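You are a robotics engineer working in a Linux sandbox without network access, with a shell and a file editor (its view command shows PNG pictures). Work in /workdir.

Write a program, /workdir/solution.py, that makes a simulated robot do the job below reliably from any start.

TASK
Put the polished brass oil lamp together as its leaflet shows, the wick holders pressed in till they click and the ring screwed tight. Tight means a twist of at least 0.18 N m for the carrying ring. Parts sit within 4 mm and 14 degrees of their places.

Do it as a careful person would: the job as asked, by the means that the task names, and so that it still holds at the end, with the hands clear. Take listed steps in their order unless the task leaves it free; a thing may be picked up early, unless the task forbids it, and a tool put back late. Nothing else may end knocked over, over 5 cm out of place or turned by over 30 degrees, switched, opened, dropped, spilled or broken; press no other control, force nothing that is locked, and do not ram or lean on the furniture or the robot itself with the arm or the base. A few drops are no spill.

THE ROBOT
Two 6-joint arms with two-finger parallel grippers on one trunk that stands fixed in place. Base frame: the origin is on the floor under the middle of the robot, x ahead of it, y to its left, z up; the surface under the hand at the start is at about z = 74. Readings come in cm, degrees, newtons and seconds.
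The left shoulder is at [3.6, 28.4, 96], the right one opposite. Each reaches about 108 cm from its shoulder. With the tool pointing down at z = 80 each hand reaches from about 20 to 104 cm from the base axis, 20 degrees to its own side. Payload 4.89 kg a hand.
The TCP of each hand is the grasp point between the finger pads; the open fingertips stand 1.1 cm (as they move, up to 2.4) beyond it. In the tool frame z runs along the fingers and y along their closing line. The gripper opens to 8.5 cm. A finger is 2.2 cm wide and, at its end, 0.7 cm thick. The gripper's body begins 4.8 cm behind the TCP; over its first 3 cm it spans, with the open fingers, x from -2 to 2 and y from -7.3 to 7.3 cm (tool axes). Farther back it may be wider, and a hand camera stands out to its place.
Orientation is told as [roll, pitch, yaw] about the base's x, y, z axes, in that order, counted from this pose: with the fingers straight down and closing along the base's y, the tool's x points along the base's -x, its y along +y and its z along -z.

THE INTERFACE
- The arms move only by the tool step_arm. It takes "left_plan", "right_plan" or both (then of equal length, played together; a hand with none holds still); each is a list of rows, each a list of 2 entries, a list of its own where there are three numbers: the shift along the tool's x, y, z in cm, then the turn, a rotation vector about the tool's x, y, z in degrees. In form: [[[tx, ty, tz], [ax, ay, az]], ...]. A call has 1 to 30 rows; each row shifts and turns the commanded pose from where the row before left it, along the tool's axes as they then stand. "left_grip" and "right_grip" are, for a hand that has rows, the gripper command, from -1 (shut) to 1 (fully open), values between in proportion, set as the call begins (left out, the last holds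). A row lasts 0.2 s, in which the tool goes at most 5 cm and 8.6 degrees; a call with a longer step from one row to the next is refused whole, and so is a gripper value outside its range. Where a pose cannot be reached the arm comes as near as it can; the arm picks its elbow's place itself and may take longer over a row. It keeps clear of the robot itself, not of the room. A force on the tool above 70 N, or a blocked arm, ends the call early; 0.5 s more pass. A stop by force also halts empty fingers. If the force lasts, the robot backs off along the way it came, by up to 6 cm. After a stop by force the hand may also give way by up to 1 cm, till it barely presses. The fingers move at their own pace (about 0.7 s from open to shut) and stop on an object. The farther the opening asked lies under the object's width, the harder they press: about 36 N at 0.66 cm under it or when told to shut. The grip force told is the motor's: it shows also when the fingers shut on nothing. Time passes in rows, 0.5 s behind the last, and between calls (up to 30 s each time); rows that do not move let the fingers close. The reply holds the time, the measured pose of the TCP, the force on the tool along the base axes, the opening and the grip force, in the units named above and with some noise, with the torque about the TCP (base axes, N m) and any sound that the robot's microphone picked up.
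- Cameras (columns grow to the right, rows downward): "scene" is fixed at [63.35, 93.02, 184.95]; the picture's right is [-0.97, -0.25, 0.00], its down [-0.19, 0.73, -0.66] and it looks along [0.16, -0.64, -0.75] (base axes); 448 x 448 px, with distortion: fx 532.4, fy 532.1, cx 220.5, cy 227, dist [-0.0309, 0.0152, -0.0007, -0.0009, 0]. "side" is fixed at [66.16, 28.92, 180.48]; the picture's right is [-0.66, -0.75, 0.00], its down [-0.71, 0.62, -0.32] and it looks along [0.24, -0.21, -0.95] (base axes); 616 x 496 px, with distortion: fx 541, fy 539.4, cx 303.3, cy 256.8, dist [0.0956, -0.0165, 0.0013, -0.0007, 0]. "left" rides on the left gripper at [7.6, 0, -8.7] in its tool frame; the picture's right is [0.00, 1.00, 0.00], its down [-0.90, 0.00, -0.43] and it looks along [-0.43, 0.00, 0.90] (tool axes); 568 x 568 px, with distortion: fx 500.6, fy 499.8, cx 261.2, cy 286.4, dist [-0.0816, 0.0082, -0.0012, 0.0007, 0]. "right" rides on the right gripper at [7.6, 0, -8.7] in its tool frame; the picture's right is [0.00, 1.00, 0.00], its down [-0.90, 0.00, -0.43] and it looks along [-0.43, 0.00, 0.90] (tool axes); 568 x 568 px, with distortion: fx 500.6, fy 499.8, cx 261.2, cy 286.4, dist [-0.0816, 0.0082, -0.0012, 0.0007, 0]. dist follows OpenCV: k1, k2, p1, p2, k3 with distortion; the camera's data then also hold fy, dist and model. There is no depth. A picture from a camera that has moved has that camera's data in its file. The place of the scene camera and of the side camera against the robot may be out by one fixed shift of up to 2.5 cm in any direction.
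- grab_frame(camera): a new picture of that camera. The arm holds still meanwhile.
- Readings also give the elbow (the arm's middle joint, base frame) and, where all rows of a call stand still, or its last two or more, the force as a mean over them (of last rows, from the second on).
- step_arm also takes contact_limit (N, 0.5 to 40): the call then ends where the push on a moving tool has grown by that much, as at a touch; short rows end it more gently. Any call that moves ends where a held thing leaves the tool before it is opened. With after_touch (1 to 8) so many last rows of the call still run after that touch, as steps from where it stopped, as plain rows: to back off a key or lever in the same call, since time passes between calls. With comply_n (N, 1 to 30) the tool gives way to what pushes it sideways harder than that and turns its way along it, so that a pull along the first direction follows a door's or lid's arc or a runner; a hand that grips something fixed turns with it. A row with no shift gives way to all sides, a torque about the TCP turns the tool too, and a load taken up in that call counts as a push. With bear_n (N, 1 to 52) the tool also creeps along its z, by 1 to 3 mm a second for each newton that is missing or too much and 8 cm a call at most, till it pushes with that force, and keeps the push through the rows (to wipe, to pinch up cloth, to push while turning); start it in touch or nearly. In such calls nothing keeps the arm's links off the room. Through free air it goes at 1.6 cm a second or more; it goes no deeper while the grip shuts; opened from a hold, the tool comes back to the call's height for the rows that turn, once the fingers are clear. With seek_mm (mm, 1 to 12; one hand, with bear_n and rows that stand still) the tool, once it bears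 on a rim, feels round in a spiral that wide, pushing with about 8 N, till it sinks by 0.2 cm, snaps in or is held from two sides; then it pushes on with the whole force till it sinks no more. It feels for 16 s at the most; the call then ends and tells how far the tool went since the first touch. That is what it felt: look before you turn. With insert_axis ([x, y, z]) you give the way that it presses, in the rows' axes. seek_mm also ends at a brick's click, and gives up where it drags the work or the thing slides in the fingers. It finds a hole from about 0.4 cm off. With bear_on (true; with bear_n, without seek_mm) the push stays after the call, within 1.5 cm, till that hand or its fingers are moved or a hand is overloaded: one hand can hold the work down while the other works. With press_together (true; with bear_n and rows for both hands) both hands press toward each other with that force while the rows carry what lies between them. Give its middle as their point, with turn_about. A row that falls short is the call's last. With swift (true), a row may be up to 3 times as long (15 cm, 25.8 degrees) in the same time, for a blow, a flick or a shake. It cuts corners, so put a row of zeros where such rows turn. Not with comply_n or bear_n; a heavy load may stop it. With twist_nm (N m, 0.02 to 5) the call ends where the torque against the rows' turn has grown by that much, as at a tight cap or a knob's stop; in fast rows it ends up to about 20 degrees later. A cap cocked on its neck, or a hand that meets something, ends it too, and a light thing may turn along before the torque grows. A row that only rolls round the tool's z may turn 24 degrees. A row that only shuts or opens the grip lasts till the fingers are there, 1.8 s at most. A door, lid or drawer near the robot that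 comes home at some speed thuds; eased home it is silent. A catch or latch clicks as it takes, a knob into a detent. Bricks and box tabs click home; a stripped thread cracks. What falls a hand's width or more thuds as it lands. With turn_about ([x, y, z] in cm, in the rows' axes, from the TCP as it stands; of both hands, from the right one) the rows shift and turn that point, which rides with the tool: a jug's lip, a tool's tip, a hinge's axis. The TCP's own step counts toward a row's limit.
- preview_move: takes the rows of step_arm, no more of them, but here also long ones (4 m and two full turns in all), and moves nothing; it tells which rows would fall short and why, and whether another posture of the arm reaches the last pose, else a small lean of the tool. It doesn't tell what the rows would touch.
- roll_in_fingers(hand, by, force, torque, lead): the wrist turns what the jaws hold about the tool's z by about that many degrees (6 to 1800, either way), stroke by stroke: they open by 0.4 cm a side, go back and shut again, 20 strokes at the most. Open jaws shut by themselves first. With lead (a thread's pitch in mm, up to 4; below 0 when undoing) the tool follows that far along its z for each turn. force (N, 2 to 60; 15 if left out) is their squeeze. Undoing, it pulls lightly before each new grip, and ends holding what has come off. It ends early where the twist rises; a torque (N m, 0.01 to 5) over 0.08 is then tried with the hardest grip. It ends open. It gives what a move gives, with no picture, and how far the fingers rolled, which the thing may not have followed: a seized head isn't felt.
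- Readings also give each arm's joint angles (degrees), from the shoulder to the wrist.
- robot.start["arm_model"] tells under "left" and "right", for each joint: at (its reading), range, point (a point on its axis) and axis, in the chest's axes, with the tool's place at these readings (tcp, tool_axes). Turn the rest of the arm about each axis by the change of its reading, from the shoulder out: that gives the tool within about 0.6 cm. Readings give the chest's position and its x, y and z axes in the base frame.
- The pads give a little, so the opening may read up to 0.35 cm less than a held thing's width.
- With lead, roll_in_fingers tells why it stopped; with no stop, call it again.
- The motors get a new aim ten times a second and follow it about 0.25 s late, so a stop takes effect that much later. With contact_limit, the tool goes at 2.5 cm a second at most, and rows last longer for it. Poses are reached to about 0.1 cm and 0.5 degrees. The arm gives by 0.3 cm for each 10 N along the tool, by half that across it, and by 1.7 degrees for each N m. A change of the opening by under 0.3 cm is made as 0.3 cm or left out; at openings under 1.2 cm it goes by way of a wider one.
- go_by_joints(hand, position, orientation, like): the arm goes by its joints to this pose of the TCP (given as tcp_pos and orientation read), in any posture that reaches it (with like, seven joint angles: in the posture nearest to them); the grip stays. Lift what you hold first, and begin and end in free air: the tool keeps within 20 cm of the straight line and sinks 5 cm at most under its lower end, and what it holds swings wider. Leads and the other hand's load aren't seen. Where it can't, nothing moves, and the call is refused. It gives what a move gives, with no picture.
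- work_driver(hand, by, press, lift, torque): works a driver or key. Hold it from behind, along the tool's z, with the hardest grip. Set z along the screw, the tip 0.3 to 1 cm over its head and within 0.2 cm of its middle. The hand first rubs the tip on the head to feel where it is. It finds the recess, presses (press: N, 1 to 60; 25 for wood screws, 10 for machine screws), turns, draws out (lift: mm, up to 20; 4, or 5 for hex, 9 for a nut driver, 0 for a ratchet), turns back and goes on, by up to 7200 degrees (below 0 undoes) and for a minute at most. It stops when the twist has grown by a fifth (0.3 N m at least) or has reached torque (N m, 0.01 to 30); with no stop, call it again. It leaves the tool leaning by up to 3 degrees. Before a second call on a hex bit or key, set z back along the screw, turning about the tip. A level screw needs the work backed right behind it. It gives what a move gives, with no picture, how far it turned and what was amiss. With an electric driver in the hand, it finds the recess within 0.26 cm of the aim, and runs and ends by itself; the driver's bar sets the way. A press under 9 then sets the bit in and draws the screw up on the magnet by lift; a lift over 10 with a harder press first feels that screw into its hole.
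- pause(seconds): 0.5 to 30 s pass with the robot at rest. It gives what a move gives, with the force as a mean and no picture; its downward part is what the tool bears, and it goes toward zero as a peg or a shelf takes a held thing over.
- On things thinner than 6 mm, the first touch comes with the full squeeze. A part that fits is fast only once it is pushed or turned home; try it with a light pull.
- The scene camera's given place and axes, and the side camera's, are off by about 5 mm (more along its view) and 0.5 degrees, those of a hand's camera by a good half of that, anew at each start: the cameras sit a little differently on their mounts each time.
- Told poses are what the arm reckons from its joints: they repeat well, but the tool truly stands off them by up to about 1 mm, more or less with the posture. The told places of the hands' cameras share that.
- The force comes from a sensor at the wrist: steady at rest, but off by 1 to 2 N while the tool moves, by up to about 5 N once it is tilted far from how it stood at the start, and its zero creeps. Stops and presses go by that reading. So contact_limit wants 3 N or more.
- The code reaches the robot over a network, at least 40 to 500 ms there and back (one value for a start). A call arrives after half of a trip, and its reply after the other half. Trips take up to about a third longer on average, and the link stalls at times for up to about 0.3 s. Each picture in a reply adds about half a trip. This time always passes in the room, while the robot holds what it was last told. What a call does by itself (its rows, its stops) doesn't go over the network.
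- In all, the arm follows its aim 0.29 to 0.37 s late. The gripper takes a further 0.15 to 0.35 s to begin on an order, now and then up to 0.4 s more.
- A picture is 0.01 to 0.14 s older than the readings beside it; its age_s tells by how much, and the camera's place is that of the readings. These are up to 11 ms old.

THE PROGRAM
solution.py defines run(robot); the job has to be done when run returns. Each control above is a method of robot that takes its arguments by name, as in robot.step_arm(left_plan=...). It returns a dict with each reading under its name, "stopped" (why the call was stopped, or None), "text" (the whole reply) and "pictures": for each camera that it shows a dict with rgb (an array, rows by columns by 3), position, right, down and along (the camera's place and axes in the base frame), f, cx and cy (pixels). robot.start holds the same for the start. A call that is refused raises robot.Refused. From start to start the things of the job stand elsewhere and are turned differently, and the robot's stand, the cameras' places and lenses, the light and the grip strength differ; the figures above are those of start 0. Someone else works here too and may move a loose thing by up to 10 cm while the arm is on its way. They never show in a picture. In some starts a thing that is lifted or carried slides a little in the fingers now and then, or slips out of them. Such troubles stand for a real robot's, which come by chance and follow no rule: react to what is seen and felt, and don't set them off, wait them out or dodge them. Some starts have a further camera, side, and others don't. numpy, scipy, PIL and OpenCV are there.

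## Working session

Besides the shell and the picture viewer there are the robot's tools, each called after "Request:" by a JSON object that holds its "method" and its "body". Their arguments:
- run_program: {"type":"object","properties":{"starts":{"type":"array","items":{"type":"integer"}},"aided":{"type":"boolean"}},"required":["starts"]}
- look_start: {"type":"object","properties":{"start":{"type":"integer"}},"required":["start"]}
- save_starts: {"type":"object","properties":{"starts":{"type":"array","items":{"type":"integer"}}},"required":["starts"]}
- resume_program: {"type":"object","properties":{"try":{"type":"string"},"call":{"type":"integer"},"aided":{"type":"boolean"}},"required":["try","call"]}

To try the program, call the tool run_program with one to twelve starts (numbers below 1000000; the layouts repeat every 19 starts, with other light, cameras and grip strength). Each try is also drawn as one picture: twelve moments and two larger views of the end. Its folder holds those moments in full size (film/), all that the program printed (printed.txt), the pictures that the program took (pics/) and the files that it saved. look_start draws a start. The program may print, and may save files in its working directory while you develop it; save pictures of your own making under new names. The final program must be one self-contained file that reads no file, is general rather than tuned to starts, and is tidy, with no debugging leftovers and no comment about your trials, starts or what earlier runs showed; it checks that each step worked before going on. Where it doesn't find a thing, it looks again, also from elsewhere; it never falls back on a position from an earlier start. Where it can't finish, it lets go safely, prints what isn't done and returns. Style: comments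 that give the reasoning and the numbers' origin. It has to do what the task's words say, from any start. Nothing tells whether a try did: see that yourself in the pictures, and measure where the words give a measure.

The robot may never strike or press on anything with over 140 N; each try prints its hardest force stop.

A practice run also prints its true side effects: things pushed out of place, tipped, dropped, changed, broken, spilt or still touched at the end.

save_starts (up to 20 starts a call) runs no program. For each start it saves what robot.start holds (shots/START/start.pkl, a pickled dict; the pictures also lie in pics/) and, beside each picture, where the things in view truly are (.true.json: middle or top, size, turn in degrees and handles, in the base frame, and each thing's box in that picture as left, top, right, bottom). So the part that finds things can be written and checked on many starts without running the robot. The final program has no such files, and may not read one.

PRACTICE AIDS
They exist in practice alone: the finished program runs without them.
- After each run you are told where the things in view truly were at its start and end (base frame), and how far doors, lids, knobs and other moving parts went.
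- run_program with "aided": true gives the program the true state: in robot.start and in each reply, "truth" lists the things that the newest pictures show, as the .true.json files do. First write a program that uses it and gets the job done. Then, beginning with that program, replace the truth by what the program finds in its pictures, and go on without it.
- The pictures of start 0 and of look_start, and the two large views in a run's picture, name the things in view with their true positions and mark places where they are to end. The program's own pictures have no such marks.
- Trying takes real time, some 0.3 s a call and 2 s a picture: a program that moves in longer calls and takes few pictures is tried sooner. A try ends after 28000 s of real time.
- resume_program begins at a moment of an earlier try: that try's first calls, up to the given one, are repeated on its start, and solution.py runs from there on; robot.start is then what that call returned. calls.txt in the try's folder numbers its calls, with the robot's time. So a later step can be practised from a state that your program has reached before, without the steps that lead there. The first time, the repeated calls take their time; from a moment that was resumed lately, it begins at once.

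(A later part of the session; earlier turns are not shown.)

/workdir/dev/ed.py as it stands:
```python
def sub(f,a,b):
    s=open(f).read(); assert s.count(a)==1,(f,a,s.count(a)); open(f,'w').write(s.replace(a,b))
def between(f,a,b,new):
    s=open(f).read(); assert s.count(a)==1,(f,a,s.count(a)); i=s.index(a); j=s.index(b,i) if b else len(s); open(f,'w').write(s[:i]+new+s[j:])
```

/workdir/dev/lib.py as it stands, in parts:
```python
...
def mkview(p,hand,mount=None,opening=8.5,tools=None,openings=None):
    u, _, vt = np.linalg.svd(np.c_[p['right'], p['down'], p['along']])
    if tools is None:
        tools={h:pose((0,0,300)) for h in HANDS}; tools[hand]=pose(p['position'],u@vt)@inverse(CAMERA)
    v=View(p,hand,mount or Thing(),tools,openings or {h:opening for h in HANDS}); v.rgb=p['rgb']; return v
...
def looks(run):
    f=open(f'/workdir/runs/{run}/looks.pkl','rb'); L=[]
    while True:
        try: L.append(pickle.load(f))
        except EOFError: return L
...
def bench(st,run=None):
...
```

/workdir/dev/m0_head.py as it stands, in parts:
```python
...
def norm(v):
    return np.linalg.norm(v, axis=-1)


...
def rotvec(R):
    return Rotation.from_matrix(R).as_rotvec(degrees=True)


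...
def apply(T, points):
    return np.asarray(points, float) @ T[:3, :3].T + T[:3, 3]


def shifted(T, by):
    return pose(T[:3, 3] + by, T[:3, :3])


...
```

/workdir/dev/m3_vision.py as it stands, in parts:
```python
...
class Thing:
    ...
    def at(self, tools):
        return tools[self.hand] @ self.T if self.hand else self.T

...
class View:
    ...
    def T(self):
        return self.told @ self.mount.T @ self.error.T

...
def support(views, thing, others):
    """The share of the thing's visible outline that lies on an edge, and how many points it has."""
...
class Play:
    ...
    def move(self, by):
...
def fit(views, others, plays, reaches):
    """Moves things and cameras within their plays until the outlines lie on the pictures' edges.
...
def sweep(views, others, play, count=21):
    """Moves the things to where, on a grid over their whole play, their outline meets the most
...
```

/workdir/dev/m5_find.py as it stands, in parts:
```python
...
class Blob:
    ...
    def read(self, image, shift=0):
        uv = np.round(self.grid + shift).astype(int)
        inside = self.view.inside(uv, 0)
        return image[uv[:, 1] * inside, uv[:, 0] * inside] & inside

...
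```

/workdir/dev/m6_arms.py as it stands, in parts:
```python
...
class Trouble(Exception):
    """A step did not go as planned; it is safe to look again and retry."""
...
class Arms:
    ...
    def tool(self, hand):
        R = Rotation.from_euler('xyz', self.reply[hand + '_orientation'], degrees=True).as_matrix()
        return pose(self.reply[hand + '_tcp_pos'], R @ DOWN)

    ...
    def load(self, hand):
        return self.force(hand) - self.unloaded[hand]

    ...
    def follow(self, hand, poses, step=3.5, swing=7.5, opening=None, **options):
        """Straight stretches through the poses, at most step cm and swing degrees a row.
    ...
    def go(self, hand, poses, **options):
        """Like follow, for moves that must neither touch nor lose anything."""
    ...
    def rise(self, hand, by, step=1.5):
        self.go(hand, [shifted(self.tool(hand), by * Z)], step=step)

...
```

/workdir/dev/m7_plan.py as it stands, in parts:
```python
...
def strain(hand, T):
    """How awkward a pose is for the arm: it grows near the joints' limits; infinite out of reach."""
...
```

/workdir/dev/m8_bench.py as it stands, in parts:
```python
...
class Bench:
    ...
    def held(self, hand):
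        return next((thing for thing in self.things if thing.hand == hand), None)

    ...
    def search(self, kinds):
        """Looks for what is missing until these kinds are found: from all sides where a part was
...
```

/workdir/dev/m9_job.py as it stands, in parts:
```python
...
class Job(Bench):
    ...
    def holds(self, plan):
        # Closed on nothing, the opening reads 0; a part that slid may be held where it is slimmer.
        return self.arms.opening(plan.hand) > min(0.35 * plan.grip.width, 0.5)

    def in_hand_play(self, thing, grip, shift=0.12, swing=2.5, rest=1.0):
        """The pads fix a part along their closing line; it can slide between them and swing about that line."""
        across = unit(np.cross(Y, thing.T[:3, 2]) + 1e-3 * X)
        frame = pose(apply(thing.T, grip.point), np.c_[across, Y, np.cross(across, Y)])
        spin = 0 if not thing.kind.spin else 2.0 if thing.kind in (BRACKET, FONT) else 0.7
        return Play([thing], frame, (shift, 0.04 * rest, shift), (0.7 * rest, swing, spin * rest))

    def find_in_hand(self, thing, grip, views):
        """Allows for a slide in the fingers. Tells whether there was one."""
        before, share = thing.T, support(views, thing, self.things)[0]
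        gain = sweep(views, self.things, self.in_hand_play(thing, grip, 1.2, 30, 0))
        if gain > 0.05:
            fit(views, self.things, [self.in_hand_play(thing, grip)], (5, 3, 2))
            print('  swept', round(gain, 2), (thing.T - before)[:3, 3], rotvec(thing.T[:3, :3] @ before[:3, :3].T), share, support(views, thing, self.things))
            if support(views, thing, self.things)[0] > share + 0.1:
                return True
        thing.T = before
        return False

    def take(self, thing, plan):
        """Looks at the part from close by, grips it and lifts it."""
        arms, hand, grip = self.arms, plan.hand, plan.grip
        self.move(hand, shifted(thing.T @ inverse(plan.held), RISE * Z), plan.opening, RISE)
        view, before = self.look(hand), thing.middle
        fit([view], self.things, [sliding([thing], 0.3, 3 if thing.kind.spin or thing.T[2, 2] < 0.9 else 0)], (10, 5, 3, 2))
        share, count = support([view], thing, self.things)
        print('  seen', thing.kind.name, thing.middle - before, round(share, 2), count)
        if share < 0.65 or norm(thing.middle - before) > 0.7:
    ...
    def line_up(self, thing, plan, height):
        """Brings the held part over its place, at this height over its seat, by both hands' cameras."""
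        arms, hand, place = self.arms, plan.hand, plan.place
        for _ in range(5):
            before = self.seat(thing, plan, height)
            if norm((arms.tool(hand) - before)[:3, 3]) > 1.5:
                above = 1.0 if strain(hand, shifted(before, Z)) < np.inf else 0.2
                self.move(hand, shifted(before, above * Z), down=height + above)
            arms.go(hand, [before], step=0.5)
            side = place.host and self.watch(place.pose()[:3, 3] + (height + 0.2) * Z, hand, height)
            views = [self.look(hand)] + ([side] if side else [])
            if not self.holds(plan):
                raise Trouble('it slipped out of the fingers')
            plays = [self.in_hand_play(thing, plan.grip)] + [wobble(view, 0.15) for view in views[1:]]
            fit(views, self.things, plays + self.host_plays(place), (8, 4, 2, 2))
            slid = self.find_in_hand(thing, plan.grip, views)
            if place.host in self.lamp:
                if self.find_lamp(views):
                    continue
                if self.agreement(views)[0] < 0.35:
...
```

```bash
cd /workdir/dev; cat m3_vision.py
```

```text
# ------------------------------------------------------------------ pictures and outline fitting

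class Thing:
    """A part and its pose: in the base frame, or in the tool's axes while a hand holds it.
    Without a kind it is the small correction of a camera's pose."""

    def __init__(self, kind=None, T=np.eye(4), place=None):
        self.kind, self.T, self.hand = kind, T, None
        self.place = place                     # the rod, socket or slot that holds it, if any

    def at(self, tools):
        return tools[self.hand] @ self.T if self.hand else self.T

    @property
    def middle(self):
        return apply(self.T, self.kind.mesh.middle)


class View:
    """One picture of a hand camera, with the hands' poses and openings at that moment."""

    def __init__(self, picture, hand, mount, tools, openings):
        self.f = vec(picture['f'], picture.get('fy', picture['f']))
        self.centre = vec(picture['cx'], picture['cy'])
        self.dist = np.array(picture.get('dist', np.zeros(5)), float)
        u, _, vt = np.linalg.svd(np.c_[picture['right'], picture['down'], picture['along']])
        self.told = pose(picture['position'], u @ vt)
        # The mount's error holds for all pictures of this camera, the arm's for this one only.
        self.hand, self.mount, self.error, self.tools = hand, mount, Thing(), tools
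        self.grippers = [(gripper_mesh(round(openings[h], 1), h == hand), tools[h]) for h in HANDS]
        self.size = vec(*picture['rgb'].shape[1::-1])
        r, g, b = np.moveaxis(cv2.GaussianBlur(picture['rgb'].astype(np.float32), (0, 0), 0.7), 2, 0)
        # The channels are linear in the colours, so a blurred edge keeps its place.
        self.yellow, self.light, self.gold = (r + g) / 2 - 1.2 * b, (r + 2 * g + b) / 4, 0.7 * g - 1.1 * b
        # Yellow over light reads about 0.8 on brass, 0.4 on wood, below 0 on the table and on paper.
        self.warm = self.yellow > 0.2 * self.light + 2

    @property
    def T(self):
        return self.told @ self.mount.T @ self.error.T

    def pixels(self, local):
        """Pixels of points given in the camera's own axes."""
        x, y = (local[..., :2] / np.maximum(local[..., 2:], 0.5)).T
        k1, k2, p1, p2, k3 = self.dist
        r2 = np.minimum(x * x + y * y, 2.0)
        k = 1 + r2 * (k1 + r2 * (k2 + r2 * k3))
        return np.array([x * k + 2 * p1 * x * y + p2 * (r2 + 2 * x * x),
                         y * k + p1 * (r2 + 2 * y * y) + 2 * p2 * x * y]).T * self.f + self.centre

    def project(self, points):
        return self.pixels(apply(inverse(self.T), points))

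    def rays(self, uv):
        """The rays (x, y, 1) through these pixels, in the camera's own axes."""
        flat = cv2.undistortPoints(((np.reshape(uv, (-1, 1, 2)) - self.centre) / self.f), np.eye(3), self.dist)[:, 0]
        return np.c_[flat, np.ones(len(flat))]

    def on_level(self, uv, z):
        """Where the rays through these pixels meet the level z."""
        rays = self.rays(uv) @ self.T[:3, :3].T
        return self.T[:3, 3] + rays * ((z - self.T[2, 3]) / np.minimum(rays[:, 2], -1e-3))[:, None]

    def inside(self, uv, border=2):
        return np.all((uv >= border) & (uv <= self.size - 1 - border), axis=-1)

    def stage(self, thing, others=()):
        """The thing as body 0, with whatever may hide it or lie behind it; None if it is out of view."""
        bodies = [(t.kind.mesh, t.at(self.tools)) for t in [thing] + [t for t in others if t is not thing]]
        bodies += self.grippers
        middles = apply(inverse(self.T), [apply(T, mesh.middle) for mesh, T in bodies])
        spread = np.degrees(np.arcsin(np.minimum(vec(*[mesh.radius for mesh, _ in bodies]) / norm(middles), 1)))
        if angle_between(middles[0], Z) > spread[0] + 40:
            return None
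        near = angle_between(middles, middles[0]) < spread + spread[0] + 2
        return Stage(self, [body for body, keep in zip(bodies, near) if keep])


def sample(image, uv):
    return ndimage.map_coordinates(image, [uv[..., 1], uv[..., 0]], order=1, mode='nearest')


class Stage:
    """Meshes (mesh, pose) as one camera sees them: tells what lies in front along a ray."""

    def __init__(self, view, bodies):
        self.view, self.bodies = view, bodies
        self.local, self.front = [], []
        tris, material, owner = [], [], []
        for n, (mesh, T) in enumerate(bodies):
            local = apply(inverse(view.T) @ T, mesh.corners)
            tri = local[mesh.faces]
            front = np.einsum('ij,ij->i', np.cross(tri[:, 1] - tri[:, 0], tri[:, 2] - tri[:, 0]), tri[:, 0]) < 0
            keep = front & (tri[:, :, 2].min(1) > 1.0)
            self.local.append(local)
            self.front.append(front)
            tris.append(tri[keep])
            material.append(mesh.material[keep])
            owner.append(np.full(keep.sum(), n))
        tris = np.concatenate(tris)
        self.flat, self.nearness = tris[:, :, :2] / tris[:, :, 2:], 1 / tris[:, :, 2]
        self.low, self.high = self.flat.min(1), self.flat.max(1)
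        # A last entry stands for the empty background.
        self.material = np.append(np.concatenate(material), NOTHING)
        self.owner = np.append(np.concatenate(owner), -1)

    def hit(self, xy):
        """Material, body and depth of the nearest face along the rays (x, y, 1)."""
        face, depth = np.full(len(xy), -1), np.full(len(xy), np.inf)
        if len(xy):
            some = np.flatnonzero(np.all((self.high >= xy.min(0)) & (self.low <= xy.max(0)), 1))
            low, high, x, y = self.low[some], self.high[some], xy[:, :1], xy[:, 1:]
            ray, tri = np.nonzero((x >= low[:, 0]) & (x <= high[:, 0]) & (y >= low[:, 1]) & (y <= high[:, 1]))
            tri = some[tri]
            d = self.flat[tri] - xy[ray, None]
            a, b = np.roll(d, -1, 1), np.roll(d, -2, 1)
            w = a[..., 1] * b[..., 0] - a[..., 0] * b[..., 1]
            inside = (w >= 0).all(1) & (w.sum(1) > 1e-14)
            ray, tri, w = ray[inside], tri[inside], w[inside]
            z = w.sum(1) / (w * self.nearness[tri]).sum(1)
            order = np.argsort(-z)
            face[ray[order]], depth[ray[order]] = tri[order], z[order]
        return self.material[face], self.owner[face], depth

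    def outline(self, n, spacing=3.0):
        """Points (own axes) on body n where two materials meet in the picture, with the
        picture's normal there and the materials behind and ahead of it."""
        mesh, local, front, view = self.bodies[n][0], self.local[n], self.front[n], self.view
        f0, f1 = mesh.edge_faces.T
        ends = mesh.edges[(front[f0] != front[f1]) | ((f0 == f1) & front[f0])]
        ends = ends[local[ends, 2].min(1) > 1.0]
        flat = local[ends, :2] / local[ends, 2:]
        length = np.minimum(norm(flat[:, 1] - flat[:, 0]) * view.f[0], 2000)
        total = np.cumsum(length)
        marks = np.arange(spacing / 2, total[-1] if len(total) else 0, spacing)
        edge = np.searchsorted(total, marks)
        share = ((total[edge] - marks) / length[edge])[:, None]
        a, b = ends[edge].T
        own = mesh.corners[a] * share + mesh.corners[b] * (1 - share)
        point = local[a] * share + local[b] * (1 - share)
        normal = unit(flat[edge, 1] - flat[edge, 0])[:, ::-1] * (1, -1)
        keep = view.inside(view.pixels(point), 4)
        own, point, normal = own[keep], point[keep], normal[keep]
        xy, step = point[:, :2] / point[:, 2:], normal * 1.2 / view.f[0]
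        (m0, _, z0), (m1, _, z1) = self.hit(xy - step), self.hit(xy + step)
        # Seen if nothing lies well in front of it on either side.
        keep = (m0 != m1) & (np.minimum(z0, z1) > point[:, 2] - 1.0)
        owners = self.hit(np.vstack([xy - step, xy + step]))[1].reshape(2, -1)
        keep &= np.where(z0 < z1, owners[0], owners[1]) == n
        return own[keep], normal[keep], m0[keep], m1[keep]


# What each material reads, roughly, in the yellow, the light and the gold channel.
READINGS = vec((-10, 70, 10, -20, 0, -5, 45), (85, 85, 20, 170, 60, 30, 105), (-25, 35, 5, -65, -10, -10, -10))


def expected_edges(stage):
    """The points (own axes) of body 0's outline that should show well, with their normals in the
    picture, the channel that shows them best and the sign of its step along the normal."""
    own, normal, m0, m1 = stage.outline(0)

    def beside(material):
        return (m0 == material) | (m1 == material)

    channel = np.select([beside(HOLE), beside(BRASS) & beside(WOOD), beside(BRASS) | beside(WOOD)], [1, 2, 0], 1)
    step = READINGS[channel, m1] - READINGS[channel, m0]
    return [a[np.abs(step) >= 40] for a in (own, normal, channel, np.sign(step))]


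def match_edges(stage, reach):
    """Looks along the normals of body 0's outline, reach pixels each way, for the edges that
    belong there. Gives the points (own axes), the normals, the pixels found and which were found."""
    view = stage.view
    own, normal, channel, sign = expected_edges(stage)
    uv = view.project(apply(stage.bodies[0][1], own))
    offsets = np.arange(-reach - 1.5, reach + 1.6, 0.5)
    line = uv[:, None] + normal[:, None] * offsets[:, None]
    profile = np.choose(channel[:, None], [sample(image, line) for image in (view.yellow, view.light, view.gold)])
    rise, offsets = (profile[:, 4:] - profile[:, :-4]) * sign[:, None], offsets[2:-2]
    peak = np.zeros(rise.shape, bool)
    peak[:, 1:-1] = (rise[:, 1:-1] >= rise[:, :-2]) & (rise[:, 1:-1] > rise[:, 2:]) & (rise[:, 1:-1] > 8)
    # Highlights on the brass make strong inner edges, so nearness counts beside strength.
    merit = peak * np.minimum(rise, 30) * np.exp(-0.5 * (offsets / (reach + 0.5)) ** 2)
    best, rows = np.clip(merit.argmax(1), 1, len(offsets) - 2), np.arange(len(uv))
    a, b, c = rise[rows, best - 1], rise[rows, best], rise[rows, best + 1]
    offset = offsets[best] + np.clip(0.25 * (a - c) / np.minimum(a - 2 * b + c, -1e-6), -0.5, 0.5)
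    return own, normal, uv + normal * offset[:, None], merit.max(1) > 0


def support(views, thing, others):
    """The share of the thing's visible outline that lies on an edge, and how many points it has."""
    found = [np.zeros(0, bool)]
    for view in views:
        stage = view.stage(thing, others)
        if stage:
            # 0.07 cm is what the models may be off by.
            away = norm(apply(stage.bodies[0][1], thing.kind.mesh.middle) - view.T[:3, 3])
            found.append(match_edges(stage, max(1.5, round(0.14 * view.f[0] / away) / 2))[3])
    found = np.concatenate(found)
    return found.sum() / max(len(found), 1), len(found)


def find_turn(views, thing, others, headings):
    """Gives an upright thing that of these headings at which its outline lies closest to the pictures' edges."""
    def misfit(heading):
        thing.T = pose(thing.T[:3, 3], turn(Z, heading))
        misses = [vec(2)]
        for stage in filter(None, (view.stage(thing, others) for view in views)):
            own, _, uv, found = match_edges(stage, 3)
            misses.append(np.where(found, np.minimum(norm(stage.view.project(apply(thing.T, own)) - uv), 2), 2))
        return np.concatenate(misses).mean()

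    thing.T = pose(thing.T[:3, 3], turn(Z, min(headings, key=misfit)))


class Play:
    """How far some things may be off together: spreads along (cm) and about (degrees) a frame's axes."""

    def __init__(self, things, frame, shift, swing):
        # The frame is squared up, or its rounding errors would multiply from fit to fit.
        self.things, self.frame, self.used = things, pose(frame[:3, 3], turn(rotvec(frame[:3, :3]))), np.zeros(6)
        self.spread = np.r_[np.broadcast_to(shift, 3), np.radians(np.broadcast_to(swing, 3))]

    def slopes(self, frame, points, gradient):
        gradient = gradient @ frame[:3, :3]
        return np.c_[gradient, np.cross(apply(inverse(frame), points), gradient)] * self.spread

    def frame_in(self, view):
        hand = self.things[0].hand
        return view.tools[hand] @ self.frame if hand else self.frame

    def move(self, by):
        self.used += by
        by = by * self.spread
        moved = self.frame @ pose(by[:3], turn(np.degrees(by[3:])))
        for thing in self.things:
            thing.T = moved @ inverse(self.frame) @ thing.T
        self.frame = moved


def sliding(things, shift, swing):
    """The play of things that stay on their level and keep their lean."""
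    return Play(things, pose(things[0].middle), (shift, shift, 0), (0, 0, swing))


def wobble(view, shift=0.05):
    """The play of one picture's camera: the arm truly stands up to 0.1 cm off its told pose."""
    return Play([view.error], np.eye(4), shift, shift / 2)


def fit(views, others, plays, reaches):
    """Moves things and cameras within their plays until the outlines lie on the pictures' edges.
    Each round looks so many pixels far for the edges."""
    things = list(dict.fromkeys(t for play in plays for t in play.things if t.kind))
    for reach in reaches:
        slopes, misses = [np.zeros((0, 6 * len(plays)))], [np.zeros(0)]
        for view in views:
            for thing in things:
                stage = view.stage(thing, others)
                if not stage:
                    continue
                own, normal, uv, found = match_edges(stage, reach)
                if found.sum() < max(6, 0.3 * len(found)):
                    continue
                own, normal, uv = own[found], normal[found], uv[found]
                points = apply(stage.bodies[0][1], own)
                local = apply(inverse(view.T), points)
                gradient = np.c_[normal, -(normal * local[:, :2]).sum(1) / local[:, 2]] * view.f[0] / local[:, 2:]
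                gradient = gradient @ view.T[:3, :3].T
                rows = np.zeros((len(own), len(plays), 6))
                for n, play in enumerate(plays):
                    if thing in play.things:
                        rows[:, n] = play.slopes(play.frame_in(view), points, gradient)
                    elif view.mount in play.things or view.error in play.things:
                        rows[:, n] = -play.slopes(view.T, points, gradient)
                slopes.append(rows.reshape(len(own), -1))
                misses.append(((view.pixels(local) - uv) * normal).sum(1))
        slopes, misses = np.vstack(slopes), np.concatenate(misses)
        used = np.concatenate([play.used for play in plays])
        step = np.zeros(len(used))
        for _ in range(6):
            # Stray edges count little. Neighbouring points err alike, hence the low weight of each.
            weight = 0.2 / (1 + ((misses + slopes @ step) / (reach / 3)) ** 2)
            step = np.linalg.solve(slopes.T @ (slopes * weight[:, None]) + np.eye(len(used)),
                                   -slopes.T @ (weight * misses) - used)
        for play, by in zip(plays, step.reshape(-1, 6)):
            play.move(by)


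def sweep(views, others, play, count=21):
    """Moves the things to where, on a grid over their whole play, their outline meets the most
    edges. It finds what lies too far off for a fit. Tells by how much that place is better."""
    axes = [np.linspace(-1, 1, count) if spread else [0] for spread in play.spread]
    grid = np.stack(np.meshgrid(*axes), -1).reshape(-1, 6)
    moves = grid * play.spread
    turns = Rotation.from_rotvec(moves[:, 3:]).as_matrix().transpose(0, 2, 1).astype(np.float32)
    score, total = np.zeros(len(grid)), 1
    for view in views:
        images, frame = np.array([view.yellow, view.light, view.gold]), play.frame_in(view)
        for stage in filter(None, (view.stage(thing, others) for thing in play.things)):
            edges = expected_edges(stage)
            own, normal, channel, sign = (a[::1 + len(a) * len(play.things) // 150] for a in edges)
            uv = view.project(apply(frame, apply(inverse(frame) @ stage.bodies[0][1], own) @ turns + moves[:, None, :3]))
            ends = [np.clip(uv + side * normal, 0, view.size - 1).round().astype(int) for side in (-2.5, 2.5)]
            behind, ahead = (images[channel, end[..., 1], end[..., 0]] for end in ends)
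            score += np.clip((ahead - behind) * sign / 30, -0.3, 1).sum(1)
            total += len(own)
    score = score / total - 0.02 * norm(grid)
    play.move(grid[score.argmax()])
    return score.max() - score[len(grid) // 2]
```

```bash
cd /workdir/dev; cat m5_find.py; cat lib.py; cat ed.py
```

```text
# ------------------------------------------------------------------ finding things

def hidden_by(view, things):
    """The pixels that these things and the grippers cover, with a rim for their errors."""
    stage = Stage(view, [(t.kind.mesh, t.at(view.tools)) for t in things] + view.grippers)
    corners = view.pixels(np.c_[stage.flat.reshape(-1, 2), np.ones(3 * len(stage.flat))])
    cover = np.zeros(view.warm.shape, np.uint8)
    for triangle in np.clip(corners, -3000, 3000).round().astype(np.int32).reshape(-1, 3, 2):
        cv2.fillConvexPoly(cover, triangle, 1)
    return cv2.dilate(cover, np.ones((11, 11), np.uint8)) > 0


class Blob:
    """A warm patch of a picture that no known thing explains."""

    def __init__(self, view, mask, free, table):
        self.view, self.mask, self.free = view, mask, free
        uv = np.c_[columns, rows]
        self.middle = uv.mean(0)
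        self.place = view.on_level(self.middle, table + 1)[0]
        rim = (cv2.dilate(mask.astype(np.uint8), np.ones((9, 9), np.uint8)) > 0) & ~mask
        self.whole = free[rim].mean()
        # Drawings on the leaflet are framed in white, floor tiles by other tiles.
        self.on_table = np.mean(((view.light < 1.45 * np.median(view.light)) & ~view.warm)[rim]) > 0.7
        self.brass = np.median(view.yellow[mask] / view.light[mask]) > 0.42
        steps = np.linspace(-1, 1, 40) * (1.25 * np.abs(uv - self.middle).max() + 4)
        self.grid = self.middle + np.stack(np.meshgrid(steps, steps), -1).reshape(-1, 2)
        self.rays = view.rays(self.grid)[:, :2]

    def read(self, image, shift=0):
        uv = np.round(self.grid + shift).astype(int)
        inside = self.view.inside(uv, 0)
        return image[uv[:, 1] * inside, uv[:, 0] * inside] & inside

    def overlap(self, kind, T, slide=True):
        """How well the kind's silhouette covers the blob (1 at best), slid onto it; and the slid pose."""
        material = Stage(self.view, [(kind.mesh, T)]).hit(self.rays)[0]
        cover = (material != NOTHING) & (material != COTTON)
        seen = cover & self.read(self.free)
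        if not seen.any():
            return 0.0, T
        shift = slide * (self.middle - self.grid[seen].mean(0))
        mask, free = self.read(self.mask, shift), self.read(self.free, shift)
        score = (cover & mask).sum() / max((cover & free | mask).sum(), 1) * min(1, 0.3 + free[cover].mean())
        if (material == COTTON).any():
            white = sample(self.view.light, self.grid + shift) > 1.2 * np.median(self.view.light[::8, ::8])
            score *= 0.8 + 0.2 * (white & ~mask)[material == COTTON].mean()
        a, b = self.view.on_level([self.middle - shift, self.middle], T[2, 3] + 1)
        return score, shifted(T, b - a)

    def guesses(self, kind, table):
        """The best pose, with its overlap, for each way in which the kind can rest."""
        for rest in kind.rests:
            upright = abs(rest[2, 2]) > 0.999
            x, y, _ = self.view.on_level(self.middle, table + min(apply(rest, kind.mesh.middle)[2], 2))[0]
            tried = []
            for heading in np.arange(0, max(kind.spin, 1) if upright else 360, min(20, 45 / kind.mesh.radius)):
                tried.append(self.overlap(kind, pose((x, y, table), turn(Z, heading)) @ rest))
            score, T = max(tried, key=lambda pair: pair[0])
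            yield self.overlap(kind, T)


def blobs_of(view, things, table):
    free = ~hidden_by(view, things)
    free[:3], free[-3:], free[:, :3], free[:, -3:] = False, False, False, False
    count, labels, stats, _ = cv2.connectedComponentsWithStats((view.warm & free).astype(np.uint8))
    blobs = [Blob(view, labels == n, free, table) for n in range(1, count) if stats[n, cv2.CC_STAT_AREA] >= 80]
    return [blob for blob in blobs if blob.on_table and blob.whole > 0.7 and norm(blob.place - view.T[:3, 3]) < 70]


def looks_warm(view, thing, others):
    """The share of the thing's visible brass or wood that is warm in the picture, and the count of samples."""
    stage = view.stage(thing, others)
    if not stage:
        return 0.0, 0
    local = apply(inverse(view.T) @ stage.bodies[0][1], thing.kind.mesh.skin[::1 + len(thing.kind.mesh.skin) // 200])
    local = local[view.inside(view.pixels(local)) & (local[:, 2] > 1)]
    material, owner, _ = stage.hit(local[:, :2] / local[:, 2:])
    uv = view.pixels(local[(owner == 0) & np.isin(material, (BRASS, WOOD))])
    near_warm = cv2.dilate(view.warm.astype(np.uint8), np.ones((9, 9), np.uint8))
    return sample(near_warm, uv).sum() / max(len(uv), 1), len(uv)


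def identify(blob, kinds, views, things, table):
    """The thing of one of these kinds that explains the blob and suits the other views, or None."""
    view = blob.view
    area = blob.mask.sum() * (norm(blob.place - view.T[:3, 3]) / view.f[0]) ** 2
    guesses = [(score, Thing(kind, T)) for kind in kinds if 0.02 < area / len(kind.mesh.skin) < 0.14
               and (blob.brass or kind in (BLOCK, FULL_RACK)) for score, T in blob.guesses(kind, table)]
    best = (0.68, None)
    for score, thing in sorted(guesses, key=lambda pair: -pair[0])[:3]:
        if score > 0.45:
            fit([view], things, [sliding([thing], 1, 10)], (8, 5, 3, 2))
            share = support([view], thing, things)[0]
            best = max(best, ((blob.overlap(thing.kind, thing.T, False)[0] + share) / 2, thing), key=lambda p: p[0])
    if best[1]:
        best[1].score = best[0]
        shares = [share for share, count in (looks_warm(v, best[1], things) for v in views) if count >= 15]
        if shares and np.median(shares) > 0.6:
            return best[1]
    return None


def detect(views, things, wanted, table):
    """Finds as many as it can of the wanted kinds (a list, with repeats) among the unexplained blobs."""
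    found, wanted = [], list(wanted)
    # Blobs that lie whole in a picture are the surest; cut ones are tried after them.
    for least in (0.97, 0.7):
        for view in views:
            for blob in sorted(blobs_of(view, things + found, table), key=lambda b: -b.mask.sum()) if wanted else ():
                if blob.whole >= least and not any(norm(t.middle - blob.place) < 1.5 for t in found):
                    thing = identify(blob, dict.fromkeys(wanted), views, things + found, table)
                    if thing:
                        found.append(thing)
                        wanted.remove(thing.kind)
    return found


class Clue:
    """The brass and the cotton in one picture that the known things don't explain."""

    def __init__(self, view, things):
        usual = np.median(view.light)
        # Gold over light reads 0.2 to 0.4 on brass and under 0.12 on wood; cotton is 1.5 times as light as the table.
        brass = ndimage.binary_dilation((view.gold > 0.17 * view.light) & (view.light > 0.3 * usual))
        white = ndimage.binary_dilation(~view.warm & (view.light > 1.3 * usual))
        self.view, self.new = view, brass & ~hidden_by(view, [t for t in things if t.kind not in (BLOCK, RACK)])
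        # A point of a sought part gains on its own colour, and loses the farther it lies from all that could hide it.
        off = np.minimum(ndimage.distance_transform_edt(~(brass | white | hidden_by(view, []))) / 14, 1)
        self.merits = np.pad([0.3 * self.new - off, 0.3 * white - off], ((0, 0), (1, 1), (1, 1)))

    def merit(self, points, cotton=False):
        uv = np.clip(self.view.project(points).round() + 1, 0, self.view.size + 1).astype(int)
        return self.merits[np.asarray(cotton, int), uv[..., 1], uv[..., 0]]


def hunt(clues, things, middle, shift, swing):
    """Moves of the things about the middle (base frame), the best first, that put their skins on the clues
    of all pictures. The best of many random guesses each climb by ever smaller random steps."""
    rng = np.random.default_rng(0)
    material = np.concatenate([t.kind.mesh.skin_material for t in things])
    points = np.vstack([apply(t.T, t.kind.mesh.skin) for t in things]) - middle
    # Each point that is taken lies farthest from those before it, so tips and rims are among them.
    some, gaps = [], np.where(np.isin(material, (BRASS, COTTON)), 1e3 + norm(points), 0)
    for _ in range(80):
        some.append(gaps.argmax())
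        gaps = np.minimum(gaps, norm(points - points[some[-1]]))
    spread = np.r_[np.broadcast_to(shift, 3), np.broadcast_to(swing, 3)]

    def merit(moves):
        turns = Rotation.from_rotvec(moves[:, 3:], degrees=True).as_matrix().transpose(0, 2, 1)
        moved = middle + moves[:, None, :3] + points[some] @ turns
        cotton = material[some] == COTTON
        return sum(clue.merit(moved, cotton) @ (1 + 3 * cotton) for clue in clues)

    moves = rng.uniform(-1, 1, (6000, 6)) * spread
    moves = moves[np.argsort(-merit(moves))[:30]]
    for scale in np.geomspace(1, 0.05, 24):
        steps = rng.normal(size=(30, 20, 6)) * scale * np.minimum(spread, (0.6, 0.6, 0.6, 25, 25, 25))
        tries = moves[:, None] + steps * (np.arange(20) > 0)[:, None]
        moves = tries[np.arange(30), merit(tries.reshape(-1, 6)).reshape(30, 20).argmax(1)]
    return [pose(middle + move[:3], turn(move[3:])) @ pose(-middle) for move in moves[np.argsort(-merit(moves))]]


def poses_near(seed, kind, clues):
    """For each way in which the kind rests, the three best poses near the seed whose axes differ."""
    for rest in kind.rests:
        guess, axes = Thing(kind, shifted(rest, seed - apply(rest, kind.mesh.middle))), []
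        for move in hunt(clues, [guess], seed, min(0.6 * kind.mesh.radius, 2.5), (50, 50, 180)):
            T = move @ guess.T
            if len(axes) < 3 and all(angle_between(T[:3, 2], axis) > 15 for axis in axes):
                axes.append(T[:3, 2])
                yield T


def detect_anyhow(views, things, kind, table, leaflet):
    """A part of this kind in any pose, such as on the block or leaning on something, where the last
    picture and another show unexplained brass; or None."""
    clues = [Clue(view, things) for view in views]
    count, _, stats, middles = cv2.connectedComponentsWithStats(clues[-1].new.astype(np.uint8))
    best = (0.72, None)
    for middle in middles[1:][stats[1:, cv2.CC_STAT_AREA] >= 80]:
        ray = np.array([views[-1].on_level(middle, z)[0] for z in np.arange(table + 0.3, table + 22, 0.2)])
        merit = ndimage.uniform_filter1d(sum(clue.merit(ray) for clue in clues[:-1]), 3)
        seed = ray[merit > merit.max() - 0.05].mean(0)
        if merit.max() < 0.1 or (norm(leaflet - seed) < 2).any():
            continue
        for T in poses_near(seed, kind, clues):
            thing = Thing(kind, T)
            for reaches in ((7, 5, 4), (5, 3, 2, 2)):
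                fit(views, things, [Play([thing], pose(thing.middle), 0.3, 15)], reaches)
            shares = [share for share, count in (support([view], thing, things) for view in views) if count >= 20]
            if len(shares) > 1 and apply(thing.T, kind.mesh.corners)[:, 2].min() > table - 0.3:
                # From above, a standing part looks much the same upside down, which is the less likely.
                best = max(best, (np.mean(shares) + 0.02 * thing.T[2, 2], thing), key=lambda pair: pair[0])
    thing = best[1]
    if thing and not kind.spin:
        # As in its resting poses, a round part's own x is level.
        thing.T = thing.T @ pose(R=turn(Z, heading_of(thing.T[2, :3]) - 90))
    return thing


def find_leaflet(views, table):
    """Points over the leaflet, which leans back from a straight edge on the table (none if unseen).
    Cast onto the table, its paper lies behind that edge from wherever it is seen."""
    width, height, slope = 45, 28, 52
    cast = [np.zeros((0, 2))]
    for view in views:
        paper = (view.light > 1.5 * np.median(view.light)) & ~view.warm & ~hidden_by(view, [])
        count, labels, stats, _ = cv2.connectedComponentsWithStats(paper.astype(np.uint8))
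        rows, columns = np.nonzero(np.isin(labels, 1 + np.flatnonzero(stats[1:, cv2.CC_STAT_AREA] > 2000))[::3, ::3])
        if len(rows):
            points = view.on_level(3.0 * np.c_[columns, rows], table)
            cast.append(points[norm(points - view.T[:3, 3]) < 70, :2])
    cast = np.vstack(cast)
    if len(cast) < 200:
        return np.zeros((0, 3))

    def edge(heading):
        points = cast @ turn(Z, heading)[:2, :2]
        front = np.partition(points[:, 0], 20)[20]
        return points[points[:, 0] < front + 0.8], front, heading

    points, front, heading = max((edge(heading) for heading in range(-70, 71)), key=lambda e: len(e[0]))
    # An end that wasn't seen may lie on either side.
    low, high = points[:, 1].min(), points[:, 1].max()
    along, up = np.meshgrid(np.arange(min(low, high - width), max(high, low + width) + 1, 1.0), np.arange(0, height, 0.8))
    return np.c_[front + up.ravel() / np.tan(np.radians(slope)), along.ravel(), table + up.ravel()] @ turn(Z, heading).T


import pickle,glob,sys,json,time as _time
for f in sorted(glob.glob('/workdir/dev/m[0-9]_*.py')): exec(compile(open(f).read(),f,'exec'))
np.set_printoptions(precision=2,suppress=True,linewidth=200)
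def mkview(p,hand,mount=None,opening=8.5,tools=None,openings=None):
    u, _, vt = np.linalg.svd(np.c_[p['right'], p['down'], p['along']])
    if tools is None:
        tools={h:pose((0,0,300)) for h in HANDS}; tools[hand]=pose(p['position'],u@vt)@inverse(CAMERA)
    v=View(p,hand,mount or Thing(),tools,openings or {h:opening for h in HANDS}); v.rgb=p['rgb']; return v
def draw(v,things,sc=3,pad=15,which=None,crop=True):
    im=cv2.resize(v.rgb[:,:,::-1].astype(np.uint8),None,fx=sc,fy=sc,interpolation=cv2.INTER_CUBIC); al=[]
    for t in (which or things):
        st=v.stage(t,things)
        if not st: continue
        own,*_=st.outline(0,2.5 if sc>1.5 else 4)
        if not len(own): continue
        uv=(v.project(apply(st.bodies[0][1],own))+.5)*sc-.5; al.append(uv)
        for p in uv: cv2.circle(im,(int(p[0]*4),int(p[1]*4)),4 if sc>1.5 else 2,(255,0,255),-1,shift=2)
    if crop and al:
        al=np.vstack(al); lo=np.maximum(al.min(0)-pad,0).astype(int); hi=(al.max(0)+pad).astype(int); im=im[lo[1]:hi[1],lo[0]:hi[0]]
    return np.ascontiguousarray(im[::-1,::-1])
def sheet(ims,out,W=1800):
    rows=[[]]
    for i in ims:
        if sum(j.shape[1] for j in rows[-1])+i.shape[1]>W: rows.append([])
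        rows[-1].append(i)
    rows=[np.hstack([cv2.copyMakeBorder(i,0,max(j.shape[0] for j in r)-i.shape[0],0,0,0) for i in r]) for r in rows if r]
    W=max(r.shape[1] for r in rows)
    cv2.imwrite(f'/workdir/tmp/{out}.png',np.vstack([cv2.copyMakeBorder(r,0,0,0,W-r.shape[1],0) for r in rows]))
def pics(run):
    """pictures of a run as (number, camera, picture dict)"""
    out=[]
    for f in sorted(glob.glob(f'/workdir/runs/{run}/pics/*.png'),key=lambda f:int(f.split('/')[-1].split('_')[0])):
        n,cam=f.split('/')[-1][:-4].split('_')
        if cam in HANDS:
            p=json.load(open(f[:-4]+'.json')); p['rgb']=cv2.imread(f)[:,:,::-1]; out.append((int(n),cam,p))
    return out
def truth0(start):
    th={}
    for f in glob.glob(f'/workdir/shots/{start%19}/pics/*.true.json'):
        for t in json.load(open(f))['things']: th[(t['name'],tuple(t['centre']))]=t
    return list(th.values())
def looks(run):
    f=open(f'/workdir/runs/{run}/looks.pkl','rb'); L=[]
    while True:
        try: L.append(pickle.load(f))
        except EOFError: return L
KN={k.name:k for k in (FOOT,*STACK,WICK,SHADE,BLOCK,RACK)}
class FakeRobot:
    start={}
def bench(st,run=None):
    b=Job(FakeRobot()); b.things=[]
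    for name,T,hand,extra in st['things']:
        T=np.array(T); t=Thing(KN[name],pose(T[:3,3],turn(rotvec(T[:3,:3])))); t.hand=hand; b.things.append(t)
    for t,(name,T,hand,p) in zip(b.things,st['things']):
        if p: t.place=Place(b.things[p[0]],*p[1:])
    b.lamp=[b.things[i] for i in st['lamp']]; b.table=st['table']
    for h in HANDS: b.mounts[h].T=np.array(st['mounts'][h])
    if run: b.leaflet=pickle.load(open(sorted(glob.glob(f'/workdir/runs/{run}/state_*.pkl'))[0],'rb'))['leaflet']
    return b
def view_of(run,l,b):
    h=l['hand']; k=[x['call'] for x in looks(run)].index(l['call'])
    fs=sorted([f for f in glob.glob(f'/workdir/runs/{run}/pics/*.png') if f.endswith(('left.png','right.png'))],key=lambda f:int(f.split('/')[-1].split('_')[0]))
    f=fs[len(fs)-len(looks(run))+k]
    p=json.load(open(f[:-4]+'.json')); p['rgb']=cv2.imread(f)[:,:,::-1]
    return mkview(p,h,b.mounts[h],tools=l['tools'],openings=l['openings'])
def sub(f,a,b):
    s=open(f).read(); assert s.count(a)==1,(f,a,s.count(a)); open(f,'w').write(s.replace(a,b))
def between(f,a,b,new):
    s=open(f).read(); assert s.count(a)==1,(f,a,s.count(a)); i=s.index(a); j=s.index(b,i) if b else len(s); open(f,'w').write(s[:i]+new+s[j:])
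```

```bash
cd /workdir/dev; cat > t_held.py <<'EOF'
import re,glob,collections,numpy as np
st=collections.defaultdict(list); ln=collections.defaultdict(list)
for f in sorted(glob.glob('/workdir/runs/0[12][0-9]_*/log.txt')):
    if int(f.split('/')[-2][:3])<15: continue
    L=open(f).read().splitlines(); kind=None; off=None
    for i,l in enumerate(L):
        m=re.match(r'#   CARRY (.*?) (left|right) grip (\d)',l)
        if m: kind=m[1]+' g'+m[3]
        m=re.search(r'HELD [a-z ]+ \[(.*?)\] tilt ([+-]\d+)',l)
        if m: off=(np.linalg.norm([float(x) for x in m[1].split()]),int(m[2]))
        m=re.match(r'#   held (\S+) .*\((\S+), (\d+)\)',l)
        if m and off: st[kind].append((float(m[2]),int(m[3]),float(m[1]),off,f.split('/')[-2],i))
        m=re.match(r'#   lined .*\] \[(array\(\[[^\]]*\]\)(?:, array\(\[[^\]]*\]\))*)\]$',l)
        if m and off:
            a=[[float(x) for x in s.split(',')] for s in re.findall(r'\[([^\]]*)\]',m[1])]
            ln[kind].append((a[0][0],a[0][1],a[2] if len(a)==4 else None,off,f.split('/')[-2],i))
for k,v in sorted(st.items()):
    s=np.array([x[0] for x in v]); print(k,len(v),'share',np.percentile(s,[0,10,50]).round(2),'count',np.percentile([x[1] for x in v],[0,10,50]))
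    for x in v:
        if x[0]<.5 or x[3][0]>.5: print('    ',round(x[0],2),x[1],x[2],round(x[3][0],2),x[3][1],x[4],x[5])
print('LINED')
for k,v in sorted(ln.items()):
    s=np.array([x[0] for x in v]); print(k,len(v),'share',np.percentile(s,[0,10,50]).round(2),'count',np.percentile([x[1] for x in v],[0,10,50]))
    for x in v:
        if x[0]<.45 or x[3][0]>.5: print('    ',x[0],x[1],x[2],round(x[3][0],2),x[3][1],x[4],x[5])
EOF
python3 t_held.py
```

```text
baluster g0 39 share [0.04 0.51 0.71] count [109.  166.8 219. ]
     0.5 109 3.44 0.09 0 016_start107 52
     0.44 168 3.46 0.19 0 016_start114 76
     0.45 219 3.44 0.1 0 018_start107 12
     0.04 208 2.81 3.04 -1 020_start121 52
carrying ring g0 78 share [0.64 0.83 0.88] count [135.  248.7 283.5]
carrying ring g1 3 share [0.88 0.89 0.92] count [186.  187.6 194. ]
drip pan g0 37 share [0.91 0.94 0.95] count [354.  367.6 389. ]
font lid g0 34 share [0.68 0.81 0.84] count [161.  187.3 211. ]
lamp shade g0 74 share [0.62 0.74 0.87] count [ 76.   92.3 117. ]
     0.65 165 0.2 2.43 0 019_start116 750
oil font g0 35 share [0.66 0.7  0.77] count [729.  816.4 855. ]
shade bracket g0 53 share [0.74 0.87 0.95] count [283.  428.8 492. ]
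shade bracket g1 1 share [0.92 0.92 0.92] count [319. 319. 319.]
wick holder g0 151 share [0.55 0.67 0.81] count [ 48.  83. 100.]
wick holder g1 11 share [0.66 0.66 0.74] count [85. 85. 88.]
wick holder g2 1 share [0.74 0.74 0.74] count [46. 46. 46.]
LINED
baluster g0 49 share [0.12 0.64 0.74] count [181.  201.6 235. ]
     0.13 203.0 [0.33, 27.0] 3.04 0 020_start121 59
     0.12 181.0 [0.51, 35.0] 2.99 -1 020_start121 74
     0.14 185.0 [0.5, 36.0] 2.86 -1 020_start121 87
carrying ring g0 80 share [0.06 0.77 0.87] count [ 17.  204.8 250.5]
     0.06 17.0 [0.3, 56.0] 2.26 -1 015_start107 655
carrying ring g1 3 share [0.81 0.83 0.91] count [180.  180.6 183. ]
drip pan g0 37 share [0.92 0.93 0.95] count [350. 357. 376.]
font lid g0 33 share [0.69 0.72 0.78] count [134. 162. 176.]
lamp shade g0 88 share [0.45 0.67 0.8 ] count [ 71.  81. 105.]
     0.69 134.0 [1.0, 92.0] 0.67 -1 016_start101 644
     0.81 116.0 [0.92, 107.0] 1.59 -26 019_start116 762
     0.71 137.0 [0.95, 99.0] 0.51 0 019_start118 580
     0.67 89.0 [0.69, 93.0] 0.74 -1 019_start121 603
     0.87 132.0 [0.93, 107.0] 0.63 -5 019_start121 880
     0.8 80.0 [0.87, 110.0] 0.55 -1 019_start121 937
     0.79 109.0 [0.57, 116.0] 1.72 -11 019_start121 1216
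     0.75 85.0 [0.97, 113.0] 1.08 -1 019_start121 1442
     0.87 94.0 [0.84, 93.0] 0.58 -1 019_start125 715
     0.85 103.0 [0.94, 33.0] 0.58 -2 020_start116 666
     0.72 86.0 [0.96, 97.0] 0.54 0 020_start120 665
oil font g0 51 share [0.69 0.72 0.74] count [807. 846. 866.]
shade bracket g0 139 share [0.51 0.81 0.93] count [278. 302. 361.]
shade bracket g1 1 share [0.98 0.98 0.98] count [318. 318. 318.]
wick holder g0 153 share [0.31 0.66 0.79] count [36.  57.6 98. ]
     0.31 64.0 [0.94, 17.0] 0.11 -1 016_start103 408
wick holder g1 11 share [0.59 0.61 0.71] count [85. 86. 89.]
```

```bash
cd /workdir/dev; cp -r /workdir/dev /workdir/tmp/dev_bak_020; python3 - <<'EOF'
from ed import *
between('m9_job.py','    def find_in_hand(self','    def take(self','''    def find_in_hand(self, thing, grip, views):
        """Allows for a slide in the fingers. Tells whether there was one."""
        before, (share, count) = thing.T, support(views, thing, self.things)
        best = (share + 0.1, before)
        down = -views[0].tools[thing.hand][2, :3] * (1, 0, 1)
        # A sweep covers 1.2 cm each way, but a part may slide on down until its top catches.
        for drop in (0, 1.8, 3.6):
            thing.T = shifted(before, drop * down)
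            if sweep(views, self.things, self.in_hand_play(thing, grip, 1.2, 30, 0)) > 0.05 or drop:
                fit(views, self.things, [self.in_hand_play(thing, grip)], (5, 3, 2))
                new_share, new_count = support(views, thing, self.things)
                if new_share > best[0] and new_count > 0.5 * count:
                    best = (new_share, thing.T)
                    print('  swept', drop, (thing.T - before)[:3, 3], rotvec(thing.T[:3, :3] @ before[:3, :3].T), round(share, 2), count, round(new_share, 2), new_count)
        thing.T = best[1]
        if support(views, thing, self.things)[0] < 0.3:
            raise Trouble('it is not seen in the fingers')
        return thing.T is not before

''')
sub('m9_job.py','''            if norm((arms.tool(hand) - before)[:3, 3]) > 1.5:
                above = 1.0 if strain(hand, shifted(before, Z)) < np.inf else 0.2
                self.move(hand, shifted(before, above * Z), down=height + above)
            arms.go(hand, [before], step=0.5)
''','''            if norm((arms.tool(hand) - before)[:3, 3]) > 1.5:
                above = next((up for up in (3, 2, 1) if strain(hand, shifted(before, up * Z)) < 1), 0.2)
                self.move(hand, shifted(before, above * Z), down=height + above)
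            # It may have slid on the way, and hang lower than is known.
            if arms.follow(hand, [before], step=0.5, contact_limit=6) and self.holds(plan):
                arms.rise(hand, 0.8)
''')
EOF
cat > t_slide.py <<'EOF'
from lib import *
import re
runs=sys.argv[1:]
import builtins
for run in runs:
    LL=looks(run); log=open(f'/workdir/runs/{run}/log.txt').read().splitlines()
    fs=sorted([f for f in glob.glob(f'/workdir/runs/{run}/pics/*.png') if f.endswith(('left.png','right.png'))],key=lambda f:int(f.split('/')[-1].split('_')[0]))[-len(LL):]
    grip={}; g=0
    for l in log:
        m=re.match(r'#   CARRY (.*?) (left|right) grip (\d)',l)
        if m: g=int(m[3])
        m=re.match(r'(\d+) picture',l)
        if m: grip[int(m[1])]=g
    n=0
    for l,f in zip(LL,fs):
        if not any(t[2]==l['hand'] for t in l['things']) or not l['truth']: continue
        b=bench(l); t=b.held(l['hand']); p=json.load(open(f[:-4]+'.json')); p['rgb']=cv2.imread(f)[:,:,::-1]
        v=mkview(p,l['hand'],b.mounts[l['hand']],tools=l['tools'],openings=l['openings'])
        if l['openings'][l['hand']]<0.08: continue
        tr=l['truth']; tr=tr['things'] if isinstance(tr,dict) else tr
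        qs=[q for q in tr if q['name']==t.kind.name]
        err=lambda: min([norm(apply(t.at(v.tools),t.kind.mesh.middle)-q['centre']) for q in qs],default=np.nan)
        G=t.kind.grips[grip[l['call']]]
        fit([v],b.things,[b.in_hand_play(t,G)],(6,3,2)); e0=err(); s0=support([v],t,b.things); t0=_time.time()
        print=lambda *a:None
        try: r=b.find_in_hand(t,G,[v])
        except Trouble as e: r=str(e)
        print=builtins.print; n+=1
        if r or e0>.45: print(run,l['call'],t.kind.name,r,round(e0,2),'->',round(err(),2),np.round(s0,2),np.round(support([v],t,b.things),2),round(_time.time()-t0,2))
    print(run,n,'held looks')
EOF
(python3 t_slide.py 020_start121 019_start116 019_start121 019_start125 019_start118 016_start107 016_start114 020_start110 020_start127 020_start116 > /tmp/a.txt 2>&1 &
python3 t_slide.py 016_start101 016_start103 020_start117 020_start119 020_start120 020_start122 019_start111 019_start112 019_start113 019_start115 > /tmp/b.txt 2>&1; wait); cat /tmp/a.txt /tmp/b.txt
```

```text
Traceback (most recent call last):
  File "/workdir/dev/t_slide.py", line 24, in <module>
    fit([v],b.things,[b.in_hand_play(t,G)],(6,3,2)); e0=err(); s0=support([v],t,b.things); t0=_time.time()
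                                                                                              ^^^^^
NameError: name '_time' is not defined
Traceback (most recent call last):
  File "/workdir/dev/t_slide.py", line 24, in <module>
    fit([v],b.things,[b.in_hand_play(t,G)],(6,3,2)); e0=err(); s0=support([v],t,b.things); t0=_time.time()
                                                                                              ^^^^^
NameError: name '_time' is not defined
```

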